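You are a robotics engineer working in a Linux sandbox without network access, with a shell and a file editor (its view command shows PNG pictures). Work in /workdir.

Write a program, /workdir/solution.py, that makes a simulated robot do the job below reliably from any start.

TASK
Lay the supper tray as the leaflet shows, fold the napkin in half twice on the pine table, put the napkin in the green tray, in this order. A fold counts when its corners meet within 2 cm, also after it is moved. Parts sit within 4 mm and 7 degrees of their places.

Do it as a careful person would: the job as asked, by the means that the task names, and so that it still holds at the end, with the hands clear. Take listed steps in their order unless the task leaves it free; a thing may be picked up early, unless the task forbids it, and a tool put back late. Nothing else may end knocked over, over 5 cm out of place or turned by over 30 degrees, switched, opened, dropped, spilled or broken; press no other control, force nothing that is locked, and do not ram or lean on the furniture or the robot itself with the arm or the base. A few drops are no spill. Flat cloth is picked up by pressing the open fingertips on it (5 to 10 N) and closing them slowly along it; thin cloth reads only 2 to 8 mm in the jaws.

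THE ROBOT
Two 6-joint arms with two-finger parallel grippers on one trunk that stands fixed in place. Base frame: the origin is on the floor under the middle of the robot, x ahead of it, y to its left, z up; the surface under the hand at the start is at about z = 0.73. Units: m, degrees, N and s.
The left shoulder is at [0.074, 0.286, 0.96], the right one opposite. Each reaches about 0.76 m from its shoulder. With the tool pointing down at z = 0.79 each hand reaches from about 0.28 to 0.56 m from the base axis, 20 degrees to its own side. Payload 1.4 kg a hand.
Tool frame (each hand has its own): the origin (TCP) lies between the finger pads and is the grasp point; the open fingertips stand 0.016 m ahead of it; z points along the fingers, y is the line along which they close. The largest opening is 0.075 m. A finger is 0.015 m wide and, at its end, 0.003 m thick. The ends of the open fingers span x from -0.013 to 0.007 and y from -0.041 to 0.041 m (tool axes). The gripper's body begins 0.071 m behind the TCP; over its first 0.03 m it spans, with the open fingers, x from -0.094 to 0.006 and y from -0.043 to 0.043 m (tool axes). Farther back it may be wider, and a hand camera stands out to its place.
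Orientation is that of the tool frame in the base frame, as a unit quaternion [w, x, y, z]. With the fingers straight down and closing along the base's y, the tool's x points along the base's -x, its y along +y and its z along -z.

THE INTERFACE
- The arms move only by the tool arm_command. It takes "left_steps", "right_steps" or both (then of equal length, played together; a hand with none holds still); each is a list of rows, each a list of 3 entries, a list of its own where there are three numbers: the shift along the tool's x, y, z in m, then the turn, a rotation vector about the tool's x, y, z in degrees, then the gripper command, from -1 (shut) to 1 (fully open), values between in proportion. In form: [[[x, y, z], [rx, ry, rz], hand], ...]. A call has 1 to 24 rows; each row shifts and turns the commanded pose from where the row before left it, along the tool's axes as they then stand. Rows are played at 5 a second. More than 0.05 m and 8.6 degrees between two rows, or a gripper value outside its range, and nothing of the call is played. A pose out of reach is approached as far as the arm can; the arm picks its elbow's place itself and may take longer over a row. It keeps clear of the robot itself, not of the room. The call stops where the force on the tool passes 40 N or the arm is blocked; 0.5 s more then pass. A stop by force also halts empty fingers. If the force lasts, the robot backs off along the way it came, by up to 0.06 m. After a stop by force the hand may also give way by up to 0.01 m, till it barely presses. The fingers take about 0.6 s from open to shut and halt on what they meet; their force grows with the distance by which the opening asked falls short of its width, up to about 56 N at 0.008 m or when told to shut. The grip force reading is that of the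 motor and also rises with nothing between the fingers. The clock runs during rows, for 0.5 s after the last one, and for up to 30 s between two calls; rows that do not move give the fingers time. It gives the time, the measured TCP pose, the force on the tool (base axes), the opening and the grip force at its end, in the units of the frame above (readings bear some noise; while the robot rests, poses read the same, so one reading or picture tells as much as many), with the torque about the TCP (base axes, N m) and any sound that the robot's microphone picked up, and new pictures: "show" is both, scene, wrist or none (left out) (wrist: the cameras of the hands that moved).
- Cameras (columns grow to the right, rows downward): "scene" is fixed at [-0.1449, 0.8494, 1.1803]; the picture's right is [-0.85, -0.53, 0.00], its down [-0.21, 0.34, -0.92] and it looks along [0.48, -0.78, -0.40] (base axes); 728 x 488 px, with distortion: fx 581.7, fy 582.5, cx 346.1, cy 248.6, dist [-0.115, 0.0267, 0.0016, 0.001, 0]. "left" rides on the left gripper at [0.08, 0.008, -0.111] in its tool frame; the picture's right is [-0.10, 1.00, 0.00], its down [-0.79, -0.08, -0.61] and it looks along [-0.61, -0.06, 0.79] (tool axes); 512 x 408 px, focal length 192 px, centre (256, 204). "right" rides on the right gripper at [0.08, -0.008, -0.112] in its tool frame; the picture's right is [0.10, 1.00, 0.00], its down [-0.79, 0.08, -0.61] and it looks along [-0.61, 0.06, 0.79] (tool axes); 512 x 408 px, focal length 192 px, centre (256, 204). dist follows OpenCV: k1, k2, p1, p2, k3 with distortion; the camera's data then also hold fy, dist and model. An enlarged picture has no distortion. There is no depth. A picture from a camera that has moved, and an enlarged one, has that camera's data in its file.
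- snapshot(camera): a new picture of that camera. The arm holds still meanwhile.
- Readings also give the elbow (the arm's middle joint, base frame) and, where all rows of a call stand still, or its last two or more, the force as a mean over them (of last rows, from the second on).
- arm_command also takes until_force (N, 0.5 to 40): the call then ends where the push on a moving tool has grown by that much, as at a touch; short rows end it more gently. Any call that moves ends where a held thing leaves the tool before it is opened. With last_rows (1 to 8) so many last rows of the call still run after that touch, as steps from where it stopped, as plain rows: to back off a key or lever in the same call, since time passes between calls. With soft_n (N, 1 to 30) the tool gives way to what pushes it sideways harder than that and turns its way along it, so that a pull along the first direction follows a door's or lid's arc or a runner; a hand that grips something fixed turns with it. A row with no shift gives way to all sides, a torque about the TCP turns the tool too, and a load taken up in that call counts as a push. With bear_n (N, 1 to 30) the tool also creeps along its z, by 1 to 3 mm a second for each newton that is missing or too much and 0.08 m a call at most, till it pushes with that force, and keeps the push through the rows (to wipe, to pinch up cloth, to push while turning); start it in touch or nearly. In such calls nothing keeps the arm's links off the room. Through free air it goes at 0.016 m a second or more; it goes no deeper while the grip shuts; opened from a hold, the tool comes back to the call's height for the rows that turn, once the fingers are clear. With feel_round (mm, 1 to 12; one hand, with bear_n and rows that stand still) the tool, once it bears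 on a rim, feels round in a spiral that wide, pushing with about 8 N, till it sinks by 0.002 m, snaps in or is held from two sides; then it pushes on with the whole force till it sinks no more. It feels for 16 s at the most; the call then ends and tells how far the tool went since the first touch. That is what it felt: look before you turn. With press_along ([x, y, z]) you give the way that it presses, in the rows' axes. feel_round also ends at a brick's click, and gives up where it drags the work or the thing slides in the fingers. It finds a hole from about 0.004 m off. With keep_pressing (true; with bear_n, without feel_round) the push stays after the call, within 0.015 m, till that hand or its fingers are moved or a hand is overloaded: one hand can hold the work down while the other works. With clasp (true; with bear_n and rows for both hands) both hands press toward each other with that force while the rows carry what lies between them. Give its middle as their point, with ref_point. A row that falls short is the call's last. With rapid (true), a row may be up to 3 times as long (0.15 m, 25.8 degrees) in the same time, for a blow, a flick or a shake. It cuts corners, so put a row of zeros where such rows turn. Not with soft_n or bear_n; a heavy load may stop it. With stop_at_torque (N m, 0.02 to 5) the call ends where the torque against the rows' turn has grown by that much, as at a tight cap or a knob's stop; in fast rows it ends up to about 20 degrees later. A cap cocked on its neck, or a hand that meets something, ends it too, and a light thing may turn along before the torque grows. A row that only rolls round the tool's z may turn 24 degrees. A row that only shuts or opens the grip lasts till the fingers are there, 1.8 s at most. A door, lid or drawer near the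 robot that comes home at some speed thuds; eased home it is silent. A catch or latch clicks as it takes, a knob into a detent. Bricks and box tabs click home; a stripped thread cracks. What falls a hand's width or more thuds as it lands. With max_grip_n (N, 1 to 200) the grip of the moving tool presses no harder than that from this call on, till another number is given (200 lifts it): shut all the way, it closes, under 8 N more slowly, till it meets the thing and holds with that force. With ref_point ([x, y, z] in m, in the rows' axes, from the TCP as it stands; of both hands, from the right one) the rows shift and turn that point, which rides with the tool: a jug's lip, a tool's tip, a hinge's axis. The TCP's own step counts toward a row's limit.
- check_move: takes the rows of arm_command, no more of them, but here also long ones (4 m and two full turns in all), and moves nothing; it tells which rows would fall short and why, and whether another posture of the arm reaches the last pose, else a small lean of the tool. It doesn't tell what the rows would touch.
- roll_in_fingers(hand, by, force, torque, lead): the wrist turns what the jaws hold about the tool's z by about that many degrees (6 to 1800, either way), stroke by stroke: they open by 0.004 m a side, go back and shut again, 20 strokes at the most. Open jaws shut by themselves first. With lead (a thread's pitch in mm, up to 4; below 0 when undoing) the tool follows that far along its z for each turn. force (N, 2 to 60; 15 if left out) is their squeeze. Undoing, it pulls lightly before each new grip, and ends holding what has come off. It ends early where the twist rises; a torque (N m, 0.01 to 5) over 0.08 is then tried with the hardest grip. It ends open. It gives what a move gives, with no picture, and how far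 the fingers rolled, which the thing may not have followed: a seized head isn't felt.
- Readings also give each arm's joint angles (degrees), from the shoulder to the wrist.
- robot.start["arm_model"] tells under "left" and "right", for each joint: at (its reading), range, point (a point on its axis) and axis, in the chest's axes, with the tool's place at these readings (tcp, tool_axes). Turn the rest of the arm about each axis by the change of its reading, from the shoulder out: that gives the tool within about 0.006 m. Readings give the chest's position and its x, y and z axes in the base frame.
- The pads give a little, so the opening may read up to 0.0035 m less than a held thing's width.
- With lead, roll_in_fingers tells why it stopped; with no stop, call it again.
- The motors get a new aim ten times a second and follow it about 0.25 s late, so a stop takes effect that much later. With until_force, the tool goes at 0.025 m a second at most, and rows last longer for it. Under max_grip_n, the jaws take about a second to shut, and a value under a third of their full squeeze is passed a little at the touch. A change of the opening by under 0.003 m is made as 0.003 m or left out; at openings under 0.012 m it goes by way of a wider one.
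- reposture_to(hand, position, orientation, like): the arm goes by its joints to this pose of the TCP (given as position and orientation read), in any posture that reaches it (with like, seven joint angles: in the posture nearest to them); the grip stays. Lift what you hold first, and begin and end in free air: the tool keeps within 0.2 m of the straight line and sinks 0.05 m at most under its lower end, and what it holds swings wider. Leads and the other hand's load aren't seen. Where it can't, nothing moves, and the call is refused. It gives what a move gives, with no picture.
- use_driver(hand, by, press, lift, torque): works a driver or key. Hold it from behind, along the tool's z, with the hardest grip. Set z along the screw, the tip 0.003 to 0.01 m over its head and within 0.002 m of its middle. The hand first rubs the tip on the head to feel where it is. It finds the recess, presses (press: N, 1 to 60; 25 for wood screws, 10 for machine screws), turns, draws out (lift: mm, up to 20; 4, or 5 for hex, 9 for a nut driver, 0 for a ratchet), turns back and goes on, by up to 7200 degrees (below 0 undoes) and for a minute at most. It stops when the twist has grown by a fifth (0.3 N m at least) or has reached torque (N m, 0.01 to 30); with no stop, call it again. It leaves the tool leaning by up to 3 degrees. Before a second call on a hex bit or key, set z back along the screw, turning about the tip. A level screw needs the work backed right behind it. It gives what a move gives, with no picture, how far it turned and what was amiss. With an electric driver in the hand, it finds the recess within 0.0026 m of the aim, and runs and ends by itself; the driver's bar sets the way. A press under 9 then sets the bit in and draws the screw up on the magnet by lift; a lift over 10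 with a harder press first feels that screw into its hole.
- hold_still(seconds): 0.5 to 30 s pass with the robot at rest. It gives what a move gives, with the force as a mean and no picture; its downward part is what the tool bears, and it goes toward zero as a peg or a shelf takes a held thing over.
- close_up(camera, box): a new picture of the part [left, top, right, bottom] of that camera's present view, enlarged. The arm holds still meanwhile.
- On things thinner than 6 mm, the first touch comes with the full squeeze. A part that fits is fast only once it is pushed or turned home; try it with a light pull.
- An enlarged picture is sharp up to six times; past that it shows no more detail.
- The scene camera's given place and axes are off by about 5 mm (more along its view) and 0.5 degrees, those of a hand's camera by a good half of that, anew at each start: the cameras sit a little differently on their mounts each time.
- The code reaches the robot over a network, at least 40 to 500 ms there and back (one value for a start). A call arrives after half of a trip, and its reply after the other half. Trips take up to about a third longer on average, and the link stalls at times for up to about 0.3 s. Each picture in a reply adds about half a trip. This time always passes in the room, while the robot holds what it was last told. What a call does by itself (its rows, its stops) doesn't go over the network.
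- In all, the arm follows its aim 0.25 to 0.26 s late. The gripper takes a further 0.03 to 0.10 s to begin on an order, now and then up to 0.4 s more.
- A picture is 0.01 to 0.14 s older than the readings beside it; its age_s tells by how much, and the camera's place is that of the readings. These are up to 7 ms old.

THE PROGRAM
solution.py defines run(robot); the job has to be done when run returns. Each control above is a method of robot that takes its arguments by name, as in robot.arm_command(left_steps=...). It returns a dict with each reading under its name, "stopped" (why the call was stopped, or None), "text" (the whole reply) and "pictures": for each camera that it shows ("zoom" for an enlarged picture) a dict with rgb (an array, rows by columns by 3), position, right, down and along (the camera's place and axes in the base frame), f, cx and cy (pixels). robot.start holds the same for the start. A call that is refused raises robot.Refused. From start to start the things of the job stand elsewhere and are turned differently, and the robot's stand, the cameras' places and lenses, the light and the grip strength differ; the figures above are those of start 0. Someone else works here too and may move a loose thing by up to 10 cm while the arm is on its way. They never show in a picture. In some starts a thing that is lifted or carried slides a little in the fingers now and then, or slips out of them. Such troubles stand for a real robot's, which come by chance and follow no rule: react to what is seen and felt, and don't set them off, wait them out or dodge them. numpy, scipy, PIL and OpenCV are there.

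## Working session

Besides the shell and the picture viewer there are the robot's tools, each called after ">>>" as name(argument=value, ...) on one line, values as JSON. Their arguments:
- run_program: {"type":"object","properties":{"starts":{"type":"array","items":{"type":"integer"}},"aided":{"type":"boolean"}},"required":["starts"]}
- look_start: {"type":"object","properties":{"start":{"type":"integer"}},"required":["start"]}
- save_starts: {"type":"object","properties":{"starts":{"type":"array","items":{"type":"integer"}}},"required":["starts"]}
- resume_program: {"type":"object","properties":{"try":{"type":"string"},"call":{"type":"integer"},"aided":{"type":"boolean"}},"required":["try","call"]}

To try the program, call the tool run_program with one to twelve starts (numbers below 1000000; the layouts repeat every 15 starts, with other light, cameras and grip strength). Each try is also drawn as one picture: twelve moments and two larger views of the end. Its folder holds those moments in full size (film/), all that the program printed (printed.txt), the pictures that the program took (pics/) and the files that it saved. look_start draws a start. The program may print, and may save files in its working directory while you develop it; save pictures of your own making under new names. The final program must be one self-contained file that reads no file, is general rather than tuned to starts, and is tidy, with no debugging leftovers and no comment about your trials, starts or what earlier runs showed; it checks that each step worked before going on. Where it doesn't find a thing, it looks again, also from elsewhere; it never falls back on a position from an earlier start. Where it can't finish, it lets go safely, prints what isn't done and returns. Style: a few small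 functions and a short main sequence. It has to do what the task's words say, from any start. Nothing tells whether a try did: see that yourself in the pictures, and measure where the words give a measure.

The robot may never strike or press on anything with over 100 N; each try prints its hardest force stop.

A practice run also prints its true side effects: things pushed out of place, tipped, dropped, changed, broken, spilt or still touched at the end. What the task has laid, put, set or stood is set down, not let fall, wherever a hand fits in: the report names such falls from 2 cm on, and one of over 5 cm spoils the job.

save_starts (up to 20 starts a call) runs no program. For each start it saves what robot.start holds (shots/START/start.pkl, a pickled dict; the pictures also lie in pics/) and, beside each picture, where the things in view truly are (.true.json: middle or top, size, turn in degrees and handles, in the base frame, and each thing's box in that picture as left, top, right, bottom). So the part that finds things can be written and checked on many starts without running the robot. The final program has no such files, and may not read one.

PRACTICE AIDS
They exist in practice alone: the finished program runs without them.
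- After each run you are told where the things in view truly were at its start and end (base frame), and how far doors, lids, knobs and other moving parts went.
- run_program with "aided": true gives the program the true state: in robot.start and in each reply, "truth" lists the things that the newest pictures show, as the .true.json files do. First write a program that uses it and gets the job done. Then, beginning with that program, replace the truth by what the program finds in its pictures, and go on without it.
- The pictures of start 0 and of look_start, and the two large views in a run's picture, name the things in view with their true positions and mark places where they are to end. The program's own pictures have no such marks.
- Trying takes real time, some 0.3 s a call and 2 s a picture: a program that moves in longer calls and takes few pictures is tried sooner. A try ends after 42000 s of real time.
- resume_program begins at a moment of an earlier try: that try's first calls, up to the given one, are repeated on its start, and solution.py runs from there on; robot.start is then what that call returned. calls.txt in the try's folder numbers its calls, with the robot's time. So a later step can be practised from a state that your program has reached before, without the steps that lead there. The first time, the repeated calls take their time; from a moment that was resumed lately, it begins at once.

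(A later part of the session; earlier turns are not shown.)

```bash
cd /workdir; ls; ls src dev runs | head -200
```

```text
dev
pics
runs
shots
solution.py
src
start0
dev:
body.pkl
build.py
cal1.py
cal2.py
cal3.py
cal4.py
cal5.py
cl.py
cl2.py
cl3.py
col.py
cs.py
cs.sh
dev1.py
e1.py
e10.py
e10b.py
e11.py
e11b.py
e12.py
e12b.py
e13.py
e14.py
e14b.py
e15.py
e15b.py
e16.py
e17.py
e18.py
e19.py
e2.py
e20.py
e21.py
e22.py
e23.py
e24.py
e3.py
e4.py
e5.py
e6.py
e7.py
e8.py
e9.py
ed.py
head.py
k1.py
k2.py
k3.py
keys.py
lay.py
lib0.py
m1.jpg
m2.jpg
mont.py
moved.py
nap.py
near.py
o.txt
off.py
ov.pkl
p1.py
p2.py
p3.py
p4.py
p5.py
p6.py
p7.py
p8.py
r1.txt
r2.txt
reg.py
show.py
show2.py
src_032
src_034
src_035
src_036
src_038
sum.sh
t.py
t10.py
t11.py
t2.py
t20.py
t21.py
t22.py
t23.py
t24.py
t25.py
t26.py
t27.py
t28.py
t29.py
t3.py
t30.py
t31.py
t32.py
t33.py
t34.py
t35.py
t36.py
t37.py
t38.py
t39.py
t4.py
t40.py
t41.py
t42.py
t43.py
t44.py
t45.py
t46.py
t47.py
t48.py
t49.py
t5.py
t50.py
t6.py
t60.py
t61.py
t62.py
t63.py
t64.py
t65.py
t66.py
t67.py
t68.py
t69.py
t7.py
t70.py
t71.py
t72.py
t73.py
t74.py
t75.py
t76.py
t77.py
t78.py
t79.py
t8.py
t80.py
t81.py
t82.py
t83.py
t9.py
tips.py
tr.py
worst.py

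runs:
002_start8
003_start4
003_start5
004_start15
004_start23
004_start26
005_start13
006_start30
006_start34
006_start35
006_start37
006_start38
006_start41
007_start30
007_start31
007_start32
007_start37
007_start38
007_start41
008_start30
008_start35
008_start37
008_start38
008_start39
008_start41
009_start45
009_start50
009_start51
009_start53
009_start56
009_start59
010_start53
010_start59
011_start56
012_start45
012_start46
012_start49
012_start52
012_start54
012_start56
012_start57
012_start58
013_start30
013_start35
013_start37
013_start38
013_start41
014_start30
```

```bash
cd /workdir; cat src/a_base.py src/d_moving.py src/h_touch.py src/k_main.py
```

```text
"""Lay the supper tray, fold the napkin twice and put it in the green tray.

The arms' readings are several degrees off, so each picture of a known thing
also refines a model of each arm's errors. All poses are 4 x 4 matrices in the
base frame, and are true poses unless they are called readings.
"""
import contextlib
import functools
import itertools
from collections import namedtuple

import cv2
import numpy as np
from scipy import ndimage, signal
from scipy.spatial.transform import Rotation

TABLE = 0.73
HANDS = ("left", "right")
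WIDE = 0.075    # largest opening of the jaws
TIP = 0.016     # how far the fingertips stand ahead of the TCP
STRETCHED = np.radians(25)    # with less bend in its elbow an arm no longer follows well
AHEAD, LEFT, UP = np.eye(3)


class Failed(Exception):
    """A step of the job could not be done."""


# ---------------------------------------------------------------- geometry

def unit(v):
    return v / np.maximum(np.linalg.norm(v, axis=-1, keepdims=True), 1e-12)


def turn(rotvec):
    return cv2.Rodrigues(np.array(rotvec, float))[0]


def turn_of(rotation):
    return Rotation.from_matrix(rotation).as_rotvec()


def pose(position=(0, 0, 0), rotation=np.eye(3)):
    result = np.eye(4)
    result[:3, :3], result[:3, 3] = rotation, position
    return result


def flat_pose(x, y, z=TABLE, yaw=0.0):
    return pose((x, y, z), turn(UP * np.radians(yaw)))


def yaw_of(direction):
    return np.degrees(np.arctan2(direction[1], direction[0]))


def level(frame):
    return flat_pose(*frame[:3, 3], yaw_of(frame[:3, 0]))


def lean_of(frame):
    return np.degrees(np.arccos(np.clip(frame[2, 2], -1, 1)))


def apply(frame, points):
    return np.asarray(points) @ frame[:3, :3].T + frame[:3, 3]


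def shifted(frame, by):
    return pose(frame[:3, 3] + by, frame[:3, :3])


def difference(a, b):
    """The shift and the turn, in base axes, that lead from pose a to pose b."""
    return np.r_[b[:3, 3] - a[:3, 3], turn_of(b[:3, :3] @ a[:3, :3].T)]


def advanced(frame, by):
    return pose(frame[:3, 3] + by[:3], turn(by[3:]) @ frame[:3, :3])


def pointing(yaw, tilt=0.0, roll=0.0):
    """Tool axes with the fingers leaning from straight down: by tilt toward yaw, by roll to the left of it."""
    return Rotation.from_euler("ZXY", [yaw, roll, 180 - tilt], degrees=True).as_matrix()


def tips_at(point, rotation):
    return pose(point - TIP * rotation[:, 2], rotation)


def finger_at(point, rotation, side, opening):
    """The tool's pose when the tip of the finger on that side is at the point."""
    return tips_at(point - rotation[:, 1] * np.sign(rotation[:, 1] @ side) * opening / 2, rotation)


def leaned(rotation, toward, degrees):
    return turn(np.cross(toward, UP) * np.radians(degrees)) @ rotation


def circle(radius, count=48):
    angles = np.linspace(0, 2 * np.pi, count, endpoint=False)
    return radius * np.c_[np.cos(angles), np.sin(angles), np.zeros(count)]


class Chain:
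    """Kinematics of one arm; joint angles are in radians."""

    def __init__(self, model, chest):
        self.used = [j for j, axis in enumerate(model["axis"]) if any(axis)]
        self.axes = unit(np.array(model["axis"])[self.used])
        self.points = np.array(model["point"])[self.used] + chest
        self.home = np.radians(model["at"])[self.used]
        self.limits = np.radians(model["range"])[self.used]
        self.tool = pose(model["tcp"] + chest, turn(turn_of(np.transpose(model["tool_axes"]))))

    def forward(self, joints):
        """The tool's pose and its Jacobian."""
        frame, axes, points = np.eye(4), [], []
        for axis, point, angle in zip(self.axes, self.points, joints - self.home):
            axes.append(frame[:3, :3] @ axis)
            points.append(apply(frame, point))
            rotation = turn(axis * angle)
            frame = frame @ pose(point - rotation @ point, rotation)
        frame = frame @ self.tool
        return frame, np.c_[np.cross(axes, frame[:3, 3] - points), axes].T

    def inverse(self, target, joints):
        """Joint angles that come nearest to the target, and the distance left over."""
        for _ in range(25):
            frame, jacobian = self.forward(joints)
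            error = difference(frame, target)
            if np.abs(error).max() < 2e-5:
                break
            step = jacobian.T @ np.linalg.solve(jacobian @ jacobian.T + 1e-5 * np.eye(6), error)
            joints = joints + step * min(1.0, 0.5 / np.abs(step).max())
            joints[2] = max(joints[2], STRETCHED - 0.15)
        return joints, np.linalg.norm(error)


class Estimate:
    """A Kalman filter over named groups of unknowns."""

    def __init__(self):
        self.mean, self.cov, self.slots = np.zeros(0), np.zeros((0, 0)), {}

    def reset(self, name, mean, sigma):
        if name not in self.slots:
            self.slots[name] = len(self.mean) + np.arange(len(sigma))
            self.mean = np.pad(self.mean, (0, len(sigma)))
            self.cov = np.pad(self.cov, (0, len(sigma)))
        self.fade(name, 0.0, sigma)
        self.mean[self.slots[name]] = mean

    def fade(self, name, kept, sigma):
        """Keep only a share of a group, and add new uncertainty to it."""
        slot = self.slots[name]
        self.mean[slot] *= kept
        self.cov[slot] *= kept
        self.cov[:, slot] *= kept
        self.cov[slot, slot] += np.square(sigma)

    def get(self, name, mean=None):
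        return (self.mean if mean is None else mean)[self.slots[name]]

    def put(self, name, frame, sigma):
        self.reset(name, np.r_[frame[:3, 3], turn_of(frame[:3, :3])], sigma)

    def where(self, name, mean=None):
        values = self.get(name, mean)
        return pose(values[:3], turn(values[3:]))

    def solve(self, residuals, names, mean, outlier):
        """A robust Gauss-Newton step from mean; the result is not yet taken over."""
        errors = residuals(mean)
        jacobian = np.zeros((len(errors), len(mean)))
        for i in np.concatenate([self.slots[name] for name in names]):
            nudged = mean.copy()
            nudged[i] += 1e-6
            jacobian[:, i] = (residuals(nudged) - errors) / 1e-6
        prior, step = np.linalg.inv(self.cov), np.zeros(len(mean))
        for scale in outlier * np.array([4, 2, 1, 1, 1]):
            weighted = jacobian.T / (1 + ((errors + jacobian @ step) / scale) ** 2) ** 2
            cov = np.linalg.inv(prior + weighted @ jacobian)
            step = cov @ (prior @ (self.mean - mean) - weighted @ errors)
        return mean + step, (cov + cov.T) / 2

    def update(self, residuals, names, outlier):
        self.mean, self.cov = self.solve(residuals, names, self.mean, outlier)


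# ---------------------------------------------------------------- moving

PLAY = np.radians(0.45)    # how far a joint at rest may lag behind its command


def row(begin, end, opening):
    step = np.linalg.inv(begin) @ end
    return [step[:3, 3].tolist(), np.degrees(turn_of(step[:3, :3])).tolist(),
            float(np.clip(2 * opening / WIDE - 1, -1, 1))]


def allowed(arm, path, opening):
    """Whether the arm can pass through these poses, with a little to spare toward the robot's body."""
    if min(map(arm.room, path)) < 1:
        return False
    readings = [arm.aim] + [arm.reading_for(shifted(target, (-0.005, 0, 0))) for target in path]
    steps = [row(a, b, opening) for a, b in zip(readings, readings[1:])]
    return "fall short" not in arm.robot.check_move(**{arm.hand + "_steps": steps})["text"]


def play(rows, show="none", **options):
    """Send each arm's rows of (reading, opening); the reply to the last call."""
    count = max(map(len, rows.values()))
    for first in range(0, count, 24):
        steps = {}
        for arm, own in rows.items():
            for reading, arm.asked in own[first:first + 24]:
                reading = arm.drawn_in(reading)
                steps.setdefault(arm.hand + "_steps", []).append(row(arm.aim, reading, arm.asked))
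                arm.aim = reading
        reply = arm.robot.arm_command(**steps, show=show if first + 24 >= count else "none", **options)
        reply["stopped"] = reply["stopped"] or next((key for key in reply if "out of reach" in key), None)
        for arm in rows:
            arm.read(reply)
            jacobian = arm.chain.forward(arm.joints)[1]
            lag = np.clip(np.linalg.pinv(jacobian) @ difference(arm.reading, arm.aim), -PLAY, PLAY)
            if reply["stopped"]:
                arm.aim, arm.load = arm.reading, 0.0
            elif not arm.load:
                arm.aim = advanced(arm.reading, jacobian @ lag)
        if reply["stopped"]:
            break
    return reply


def move(paths, step=0.03, opening=None, **options):
    """Lead each arm through its poses, the arms in step with each other; the opening is for the last leg."""
    rows, stations = {arm: [(arm.aim, None)] for arm in paths}, list(zip(*paths.values()))
    for targets in stations:
        if min(arm.room(target) for arm, target in zip(paths, targets)) < 0:
            raise Failed("a pose is out of reach")
        legs = {arm: (rows[arm][-1][0], difference(rows[arm][-1][0], arm.reading_for(target)))
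                for arm, target in zip(paths, targets)}
        count = 1 + int(max(max(np.linalg.norm(way[:3]) / step, np.linalg.norm(way[3:]) / 0.14)
                            for _, way in legs.values()))
        for arm, (begin, way) in legs.items():
            jaws = opening if opening is not None and targets is stations[-1] else arm.asked
            rows[arm] += [(advanced(begin, way * (i + 1) / count), jaws) for i in range(count)]
    settling = 3 if "show" in options else 0    # a picture is older than its readings
    reply = play({arm: own[1:] + settling * own[-1:] for arm, own in rows.items()}, **options)
    if reply["stopped"] and "until_force" not in options:
        raise Failed(f"a move was stopped: {reply['stopped']}")
    return reply


def grip(arms, opening, count=1, **options):
    return play({arm: [(arm.aim, value) for value in np.linspace(arm.asked, opening, count + 1)[1:]]
                 for arm in arms}, **options)


def holding(arm):
    return arm.asked < 0.001 < arm.opening


def steer(targets):
    """A short move, reckoned from where the hands have got to, which makes up for the joints' friction."""
    errors = {arm: difference(arm.tool(), target) for arm, target in targets.items()}
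    count = 1 + int(max(np.linalg.norm(error * [1, 1, 1, 0.1, 0.1, 0.1]) for error in errors.values()) / 0.007)
    reply = play({arm: [(advanced(arm.aim, error * (i + 1) / count), arm.asked) for i in range(count)]
                  for arm, error in errors.items()})
    TRACE("steer", *[np.round(difference(t, a.tool())[:3] * 1e3, 1) for a, t in targets.items()])  # DEV
    if reply["stopped"]:
        raise Failed(f"a move was stopped: {reply['stopped']}")


def glance(arm, around=None):
    """A new picture from this hand: all of its view, or enlarged to just hold the points."""
    if around is None:
        return View(arm, arm.robot.snapshot(camera=arm.hand)["pictures"][arm.hand])
    lens = arm.robot.start["pictures"][arm.hand]
    size = np.array(lens["rgb"].shape[1::-1])
    local = apply(np.linalg.inv(arm.tool() @ arm.camera_in_tool()), around)
    pixels = lens["f"] * local[:, :2] / np.maximum(local[:, 2:], 1e-3) + [lens["cx"], lens["cy"]]
    low = np.clip(pixels.min(axis=0), 0, size - 64)
    box = np.r_[low, np.clip(pixels.max(axis=0), low + 64, size)]
    return View(arm, arm.robot.close_up(camera=arm.hand, box=[int(v) for v in box])["pictures"]["zoom"])


# ---------------------------------------------------------------- touching the cloth

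STIFFNESS = np.array([80, 80, 80, 11, 10, 10])    # of the joints, in N m for each radian


def tip(arm):
    return apply(arm.tool(), (0, 0, TIP))


def bearing(arm, target, force, torque=0.0):
    """The command under which the fingertips, held up at this pose, press straight down with that force."""
    joints = arm.joints_for(target)[0]
    jacobian = arm.chain.forward(joints + arm.estimate.get(arm.hand)[:6])[1]
    torques = jacobian.T @ np.r_[-force * UP, torque + np.cross(TIP * target[:3, 2], -force * UP)]
    return arm.chain.forward(joints + torques / STIFFNESS)[0]


def stroke(plans, **options):
    """Lead each arm through its rows of (pose, opening, downward force)."""
    if min(arm.room(target) for arm, plan in plans.items() for target, _, _ in plan) < 0:
        raise Failed("a pose is out of reach")
    for arm, plan in plans.items():
        arm.load = max(arm.load, *(force for _, _, force in plan))
    reply = play({arm: [(bearing(arm, target, force), opening) for target, opening, force in plan]
                  for arm, plan in plans.items()}, **options)
    if reply["stopped"]:
        raise Failed(f"a stroke was stopped: {reply['stopped']}")
    for arm, plan in plans.items():
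        arm.load = plan[-1][2]
    return reply


def feel_height(arm, height):
    """Take in that the fingertips rest this high above the table."""
    def residuals(mean):
        return (apply(arm.tool(mean=mean), (0, 0, TIP))[2:] - TABLE - height) / 0.0006
    arm.estimate.update(residuals, [arm.hand, arm.slack], 12)


def ease_of(arm, target, opening):
    """1 where the joints and the hand's body have room to spare at this pose, 0 or less where they have none."""
    hand = hand_points(opening)
    body = apply(target, hand[hand[:, 2] < -0.03])
    gap = min(clearance(arm.estimate, body), box_gaps(arm.estimate, body, BOXES).min(), body[:, 2].min() - TABLE)
    return min(arm.room(target) / 22, gap / 0.01, 1)


def easiest(arm, choices, opening):
    """Of these choices of fingertip points and tool axes, the first that is reached about as easily as any."""
    merits = []
    for points, axes in choices:
        merits.append(min(ease_of(arm, tips_at(point, axes), opening) for point in points))
        if merits[-1] == 1:
            break
    TRACE("reaching", arm.hand, i := int(np.argmax(np.array(merits) >= 0.75 * max(merits))), round(merits[i], 2))  # DEV
    if max(merits) < 0.1:
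        raise Failed("the napkin is out of reach")
    return next(choice for choice, merit in zip(choices, merits) if merit >= 0.75 * max(merits))


def reaching(arm, points, choices, opening):
    """Which of these tool axes suit all the points."""
    return easiest(arm, [(points, axes) for axes in choices], opening)[1]


def hover(targets, opening):
    """Bring the hands above these poses; what each sees from there."""
    roomy = all(arm.room(shifted(target, 0.07 * UP)) > 0 for arm, target in targets.items())
    reply = move({arm: [shifted(target, height * UP) for height in [0.07] * roomy + [HOVER]]
                  for arm, target in targets.items()}, opening=opening, show="wrist")
    return {arm: look(arm, reply) for arm in targets}


def press(targets, force):
    """Set the fingertips down at these poses and let them bear on the table."""
    move({arm: [shifted(target, 0.022 * UP)] for arm, target in targets.items()}, step=0.02, max_grip_n=200)
    stages = list(zip((0.012, 0.005, 0, 0, 0, 0), np.array([0, 0, 0, 1, 2, 3]) * force / 3))
    stroke({arm: [(shifted(target, height * UP), arm.asked, load) for height, load in stages]
            for arm, target in targets.items()})
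    TRACE("drift", "press", targets)  # DEV


def ease_off(targets, *heights):
    """Take the load off the fingertips, which press at these poses, and raise them."""
    TRACE("drift", "ease", targets)  # DEV
    stroke({arm: [(target, arm.asked, arm.load / 2)]
            + [(shifted(target, height * UP), arm.asked, 0) for height in (0, *heights)]
            for arm, target in targets.items()})


def shut(arms, height, **options):
    """Shut the jaws on the gathered cloth, with the fingertips clear of the table so that they draw no more in."""
    if max(abs(tip(arm)[2] - TABLE - height) for arm in arms) > 0.0015:
        steer({arm: shifted(arm.tool(), (TABLE + height - tip(arm)[2]) * UP) for arm in arms})
    reply = grip(arms, 0.0, 3, **options)
    TRACE("HELD", [round(a.opening * 1e3, 1) for a in arms], [float(round((tip(a)[2] - TABLE) * 1e3, 1)) for a in arms])  # DEV
    return reply


def check_held(arms):
    if min(arm.opening for arm in arms) < 0.0004:
        raise Failed("the napkin is not in the fingers")


# ---------------------------------------------------------------- the job

def leave_cloth(arms):
    """Open the fingers and raise the hands that are near the table."""
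    low = [arm for arm in arms if tip(arm)[2] < CLEAR]
    for arm in low:
        arm.aim, arm.load = arm.reading, 0.0
    if low:
        play({arm: [(shifted(arm.aim, height * UP), max(arm.asked, 0.02)) for height in (0.003, 0.006, 0.02, 0.04, 0.06)]
              for arm in low})


def attempt(step, arms):
    """Do a step with the napkin, and try again if it fails."""
    for tries_left in reversed(range(6)):
        try:
            return step(arms)
        except Failed as trouble:
            leave_cloth(arms)
            if not tries_left:
                raise
            print(f"Trying again: {trouble}")


def lay_tray(arms):
    left, right = arms
    move({left: [lookout(0.33, 0.4, 0.93, 0)]})
    search(right, list(VESSELS))
    for name in VESSELS:
        lay(right, name, seen=True)
    travel(right, shifted(right.tool(), HOVER * UP), WIDE)
    expect_napkin(arms, sum(left.estimate.get(name)[:3] for name in TRAYS) / 2 + 0.12 * AHEAD)
    attempt(spread_napkin, arms)    # it may cover a chopstick
    move({left: [shifted(left.tool(), 0.05 * LEFT), lookout(0.33, 0.4, 0.93, 0)]})
    for name in STICKS:
        lay(right, name)
    for _ in range(3):
        square_sticks(right)
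        wrong = misplaced(right)
        for name, seen in wrong.items():
            lay(right, name, seen)
        TRACE("final", right)  # DEV
        if not wrong:
            break


def run(robot):
    estimate = Estimate()
    arms = [Arm(robot, hand, estimate) for hand in HANDS]
    TRACE("arms", arms)  # DEV
    undone = ["laying the tray", "the first fold", "the second fold", "putting the napkin in the green tray"]
    try:
        survey(arms)
        lay_tray(arms)
        for step in (fold_across, fold_along, put_away):
            undone.pop(0)
            attempt(step, arms)
    except (Failed, robot.Refused) as trouble:
        print(f"Not done: {', '.join(undone)} ({trouble})")
        for arm in arms:
            with contextlib.suppress(robot.Refused):
                let_go(arm)
```

```bash
cd /workdir; cat src/i_napkin.py
```

```text
# ---------------------------------------------------------------- spreading the napkin

# The napkin's corners in its own frame: far left, near left, near right, far right.
SQUARE = np.pad(rectangle(1, 1), ((0, 0), (0, 1)))


def cloth_points(masks, frame):
    """The points that the napkin covers, in a frame that lies on it or near it."""
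    blue = ndimage.binary_opening(masks["cloth"])
    patches = ndimage.label(ndimage.binary_dilation(blue, iterations=5))[0]
    nearness = np.exp(-np.sum((GRID[blue] - frame[:2, 3]) ** 2, axis=1) / 0.25 ** 2) * (masks["blue"][blue] + 0.25)
    if nearness.sum() < 100:
        raise Failed("the napkin is not in sight")
    weights = np.bincount(patches[blue], nearness)
    blue &= (weights > 0.3 * weights.max())[patches]
    striped = ndimage.binary_dilation(blue, np.ones((1, 9))) & (masks["cloth"] | masks["white"])
    return (GRID[striped] - frame[:2, 3]) @ frame[:2, :2]


def expect_napkin(arms, near):
    arms[0].estimate.reset("napkin", near, [0.1] * 3)


def find_napkin(arms):
    """The napkin's corners, and which of them lie clear of other things."""
    estimate, masks, corners = arms[0].estimate, overview(arms), []
    near = flat_pose(*estimate.get("napkin")[:2])
    near = near @ flat_pose(0, 0, 0, (cv2.minAreaRect(np.float32(cloth_points(masks, near)))[2] + 45) % 90 - 45)
    points = np.pad(cloth_points(masks, near), ((0, 0), (0, 1)))
    for way in SQUARE:
        around = points[np.linalg.norm(points - points[np.argmax(points @ way)], axis=1) < 0.025]
        corners.append(way * ((way * around).max(axis=0) + 0.0015))    # blur rounds the corner off
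    corners = apply(near, corners)
    clear = box_gaps(estimate, corners + 0.01 * UP, ["green tray", "stand"]) > 0.003
    TRACE("corners", corners, clear)  # DEV
    return corners, clear


def frame_of(corners, model, weights=(1, 1, 1, 1)):
    """The level frame in which the model's corners come nearest to these."""
    middles = [np.average(points, axis=0, weights=weights) for points in (corners, model)]
    seen, own = ((points - middle) @ (1, 1j, 0) for points, middle in zip((corners, model), middles))
    return flat_pose(*middles[0], np.angle(np.sum(weights * seen * own.conj()), deg=True)) @ pose(-middles[1])


def free_place(estimate, half, gaps, wish, strain):
    """The frame near the wish where a rectangle keeps these gaps with least strain; how much it beats the wish."""
    def cost(middles, yaw):
        total = 0.002 * np.sum((middles - wish[:2, 3]) ** 2, axis=1) + strain(middles, yaw)
        for name in gaps.keys() & estimate.slots.keys():
            other = estimate.where(name)
            axes = np.c_[flat_pose(0, 0, 0, yaw)[:2, :2], other[:2, :2]]
            apart = np.abs((middles - other[:2, 3]) @ axes) - np.abs(axes.T @ axes) @ np.r_[half, BOXES[name].half]
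            total += np.maximum(gaps[name] - apart.max(axis=1), 0) ** 2 + 9 * np.minimum(apart.max(axis=1), 0) ** 2
        return np.sqrt(total.min()), *middles[total.argmin()], yaw

    nearby = GRID[np.abs(GRID - wish[:2, 3]).max(axis=2) < 0.15]
    least, x, y, yaw = min(cost(nearby, yaw) for yaw in range(-20, 26))
    return flat_pose(x, y, TABLE, yaw), cost(wish[None, :2, 3], yaw_of(wish[:3, 0]))[0] - least


def pull(ways):
    """Press each hand's fingertips on the cloth and draw it along one of that hand's ways, from begin to end."""
    starts, shifts, force = {}, {}, 5
    for arm, own in ways.items():
        choices = [([begin, end, begin + HOVER * UP, end + HOVER * UP],
                    pointing(yaw_of(end - arm.chain.points[0]) + arm.side * aside, tilt))
                   for begin, end in own for aside in (0, 30) for tilt in (15, 5, 25, 35, 45)]
        (begin, end, *_), axes = easiest(arm, choices, 0.014)
        # The soft joints trail by some millimetres.
        starts[arm], shifts[arm] = tips_at(begin + CLOTH * UP, axes), end - begin + 0.007 * unit(end - begin)
    shares = np.linspace(0, 1, 3 + int(max(map(np.linalg.norm, shifts.values())) / 0.008))[1:]
    hover(starts, 0.014)
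    press(starts, force)
    # Going ahead before going aside clears the tray's corner.
    stroke({arm: [(shifted(starts[arm], shift * share ** np.array([0.8, 1.5, 1])), arm.asked, force)
                  for share in shares] for arm, shift in shifts.items()})
    ease_off({arm: shifted(starts[arm], shift) for arm, shift in shifts.items()}, 0.008, 0.025, HOVER)


def stretch(arms, corners, place, pair):
    """Draw a left and a right corner of the napkin to where they belong when it lies flat in this place."""
    ways = {}
    for arm, i in zip(arms, pair):
        shift = apply(place, SQUARE[i] * NAPKIN / 2) - corners[i]
        spots = [corners[i] - place[:3, :3] @ (SQUARE[i] * (inset, 0.028, 0)) for inset in (0.028, 0.05, 0.075, 0.11)]
        ways[arm] = [(spot, spot + share * shift) for share in (1, 0.6) for spot in spots]
    pull(ways)


def slide(arms, frame, place):
    """Draw the flat napkin from one place to the other."""
    ahead = (place - frame)[0, 3] > -0.005
    pull({arm: [(apply(frame, (x, y, 0)), apply(place, (x, y, 0)))
                for x in ((0.06, 0.09, 0.03, 0) if ahead else (-0.04, 0)) for y in sides]
          for arm, sides in zip(arms, ((0.09, 0.06), (-0.13,)))})


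def free_corner(arm, corner):
    """Free a corner that is caught in the green tray's wall: pinch it, and lever the fingers against the rim."""
    foot, force = pose(corner, arm.estimate.where("green tray")[:3, :3]), 10
    pinch = {arm: foot @ tips_at(np.array([0.012, -0.04, CLOTH]), pointing(0, 10))}
    hover(pinch, 0.05)
    press(pinch, force)
    rub(pinch, 0.022)
    grip([arm], 0.0)
    TRACE("tips", arm)  # DEV
    for torque in (0.5, 0.7, 0.7, 0.7, 0.8, 1, 1.3, 1.6):
        lean = -np.degrees(np.arcsin(arm.tool()[:3, 2] @ foot[:3, 1]))
        TRACE("NOTE lever", torque, round(lean, 1), arm.opening, np.round(apply(np.linalg.inv(foot), tip(arm)) * 1e3))  # DEV
        target = foot @ tips_at(np.array([0.012, -0.025, CLOTH]), leaned(pointing(0, 10), -LEFT, lean + 3))
        levering = bearing(arm, target, force, -torque * foot[:3, 0])
        if lean > 30 or play({arm: [(levering, 0.0)] * 2}, rapid=True)["stopped"]:
            break
        TRACE("caught")  # DEV
    arm.aim, arm.load = arm.reading, 0.0
    move({arm: [shifted(arm.tool(), 0.005 * UP)]})
    grip([arm], 0.016)
    move({arm: [shifted(pinch[arm], (0, -0.01, HOVER))]})
    TRACE("tips", arm)  # DEV
    TRACE("caught")  # DEV


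def spread_napkin(arms, rucked=False):
    """Draw the napkin flat and clear of the other things; its frame."""
    def strain(middles, yaw):
        return (0.0009 * yaw) ** 2 + 0.2 * np.maximum(middles[:, 0] - 0.56, 0) ** 2

    estimate, model, corners = arms[0].estimate, SQUARE * NAPKIN / 2, np.zeros((4, 3))
    gaps = {"green tray": 0.018, "tray": 0.002, "stand": 0.014, "leaflet": 0.012}
    for pulls in range(8):
        before, (corners, clear) = corners, find_napkin(arms)
        frame = frame_of(corners, model, clear + 0.05)
        place, gain = free_place(estimate, model[0, :2], gaps, frame, strain)
        unmoved = np.linalg.norm(corners - before, axis=1) < 0.006
        caught = unmoved & (box_gaps(estimate, corners, ["green tray"]) < 0.003)
        slack, *pair = max((clear[i] * clear[j] * (np.linalg.norm(model[i] - model[j])
                                                   - np.linalg.norm(corners[i] - corners[j])), i, j)
                           for i, j in itertools.product((0, 1), (2, 3)))
        TRACE("NOTE spread", np.round(difference(frame, place)[[0, 1, 5]] * [1e3, 1e3, 57.3]), "gain", round(gain * 1e3), "slack", round(slack * 1e3), pair, "caught" * int(caught.any()))  # DEV
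        if caught.any():
            free_corner(arms[0], corners[caught][0])
        elif slack > 0.013 + 0.002 * pulls or (rucked and not pulls):
            stretch(arms, corners, place, pair)
        elif gain > 0.01 + 0.001 * pulls:
            slide(arms, frame, place)
        else:
            return frame
    raise Failed("the napkin does not come to lie flat and free")
```

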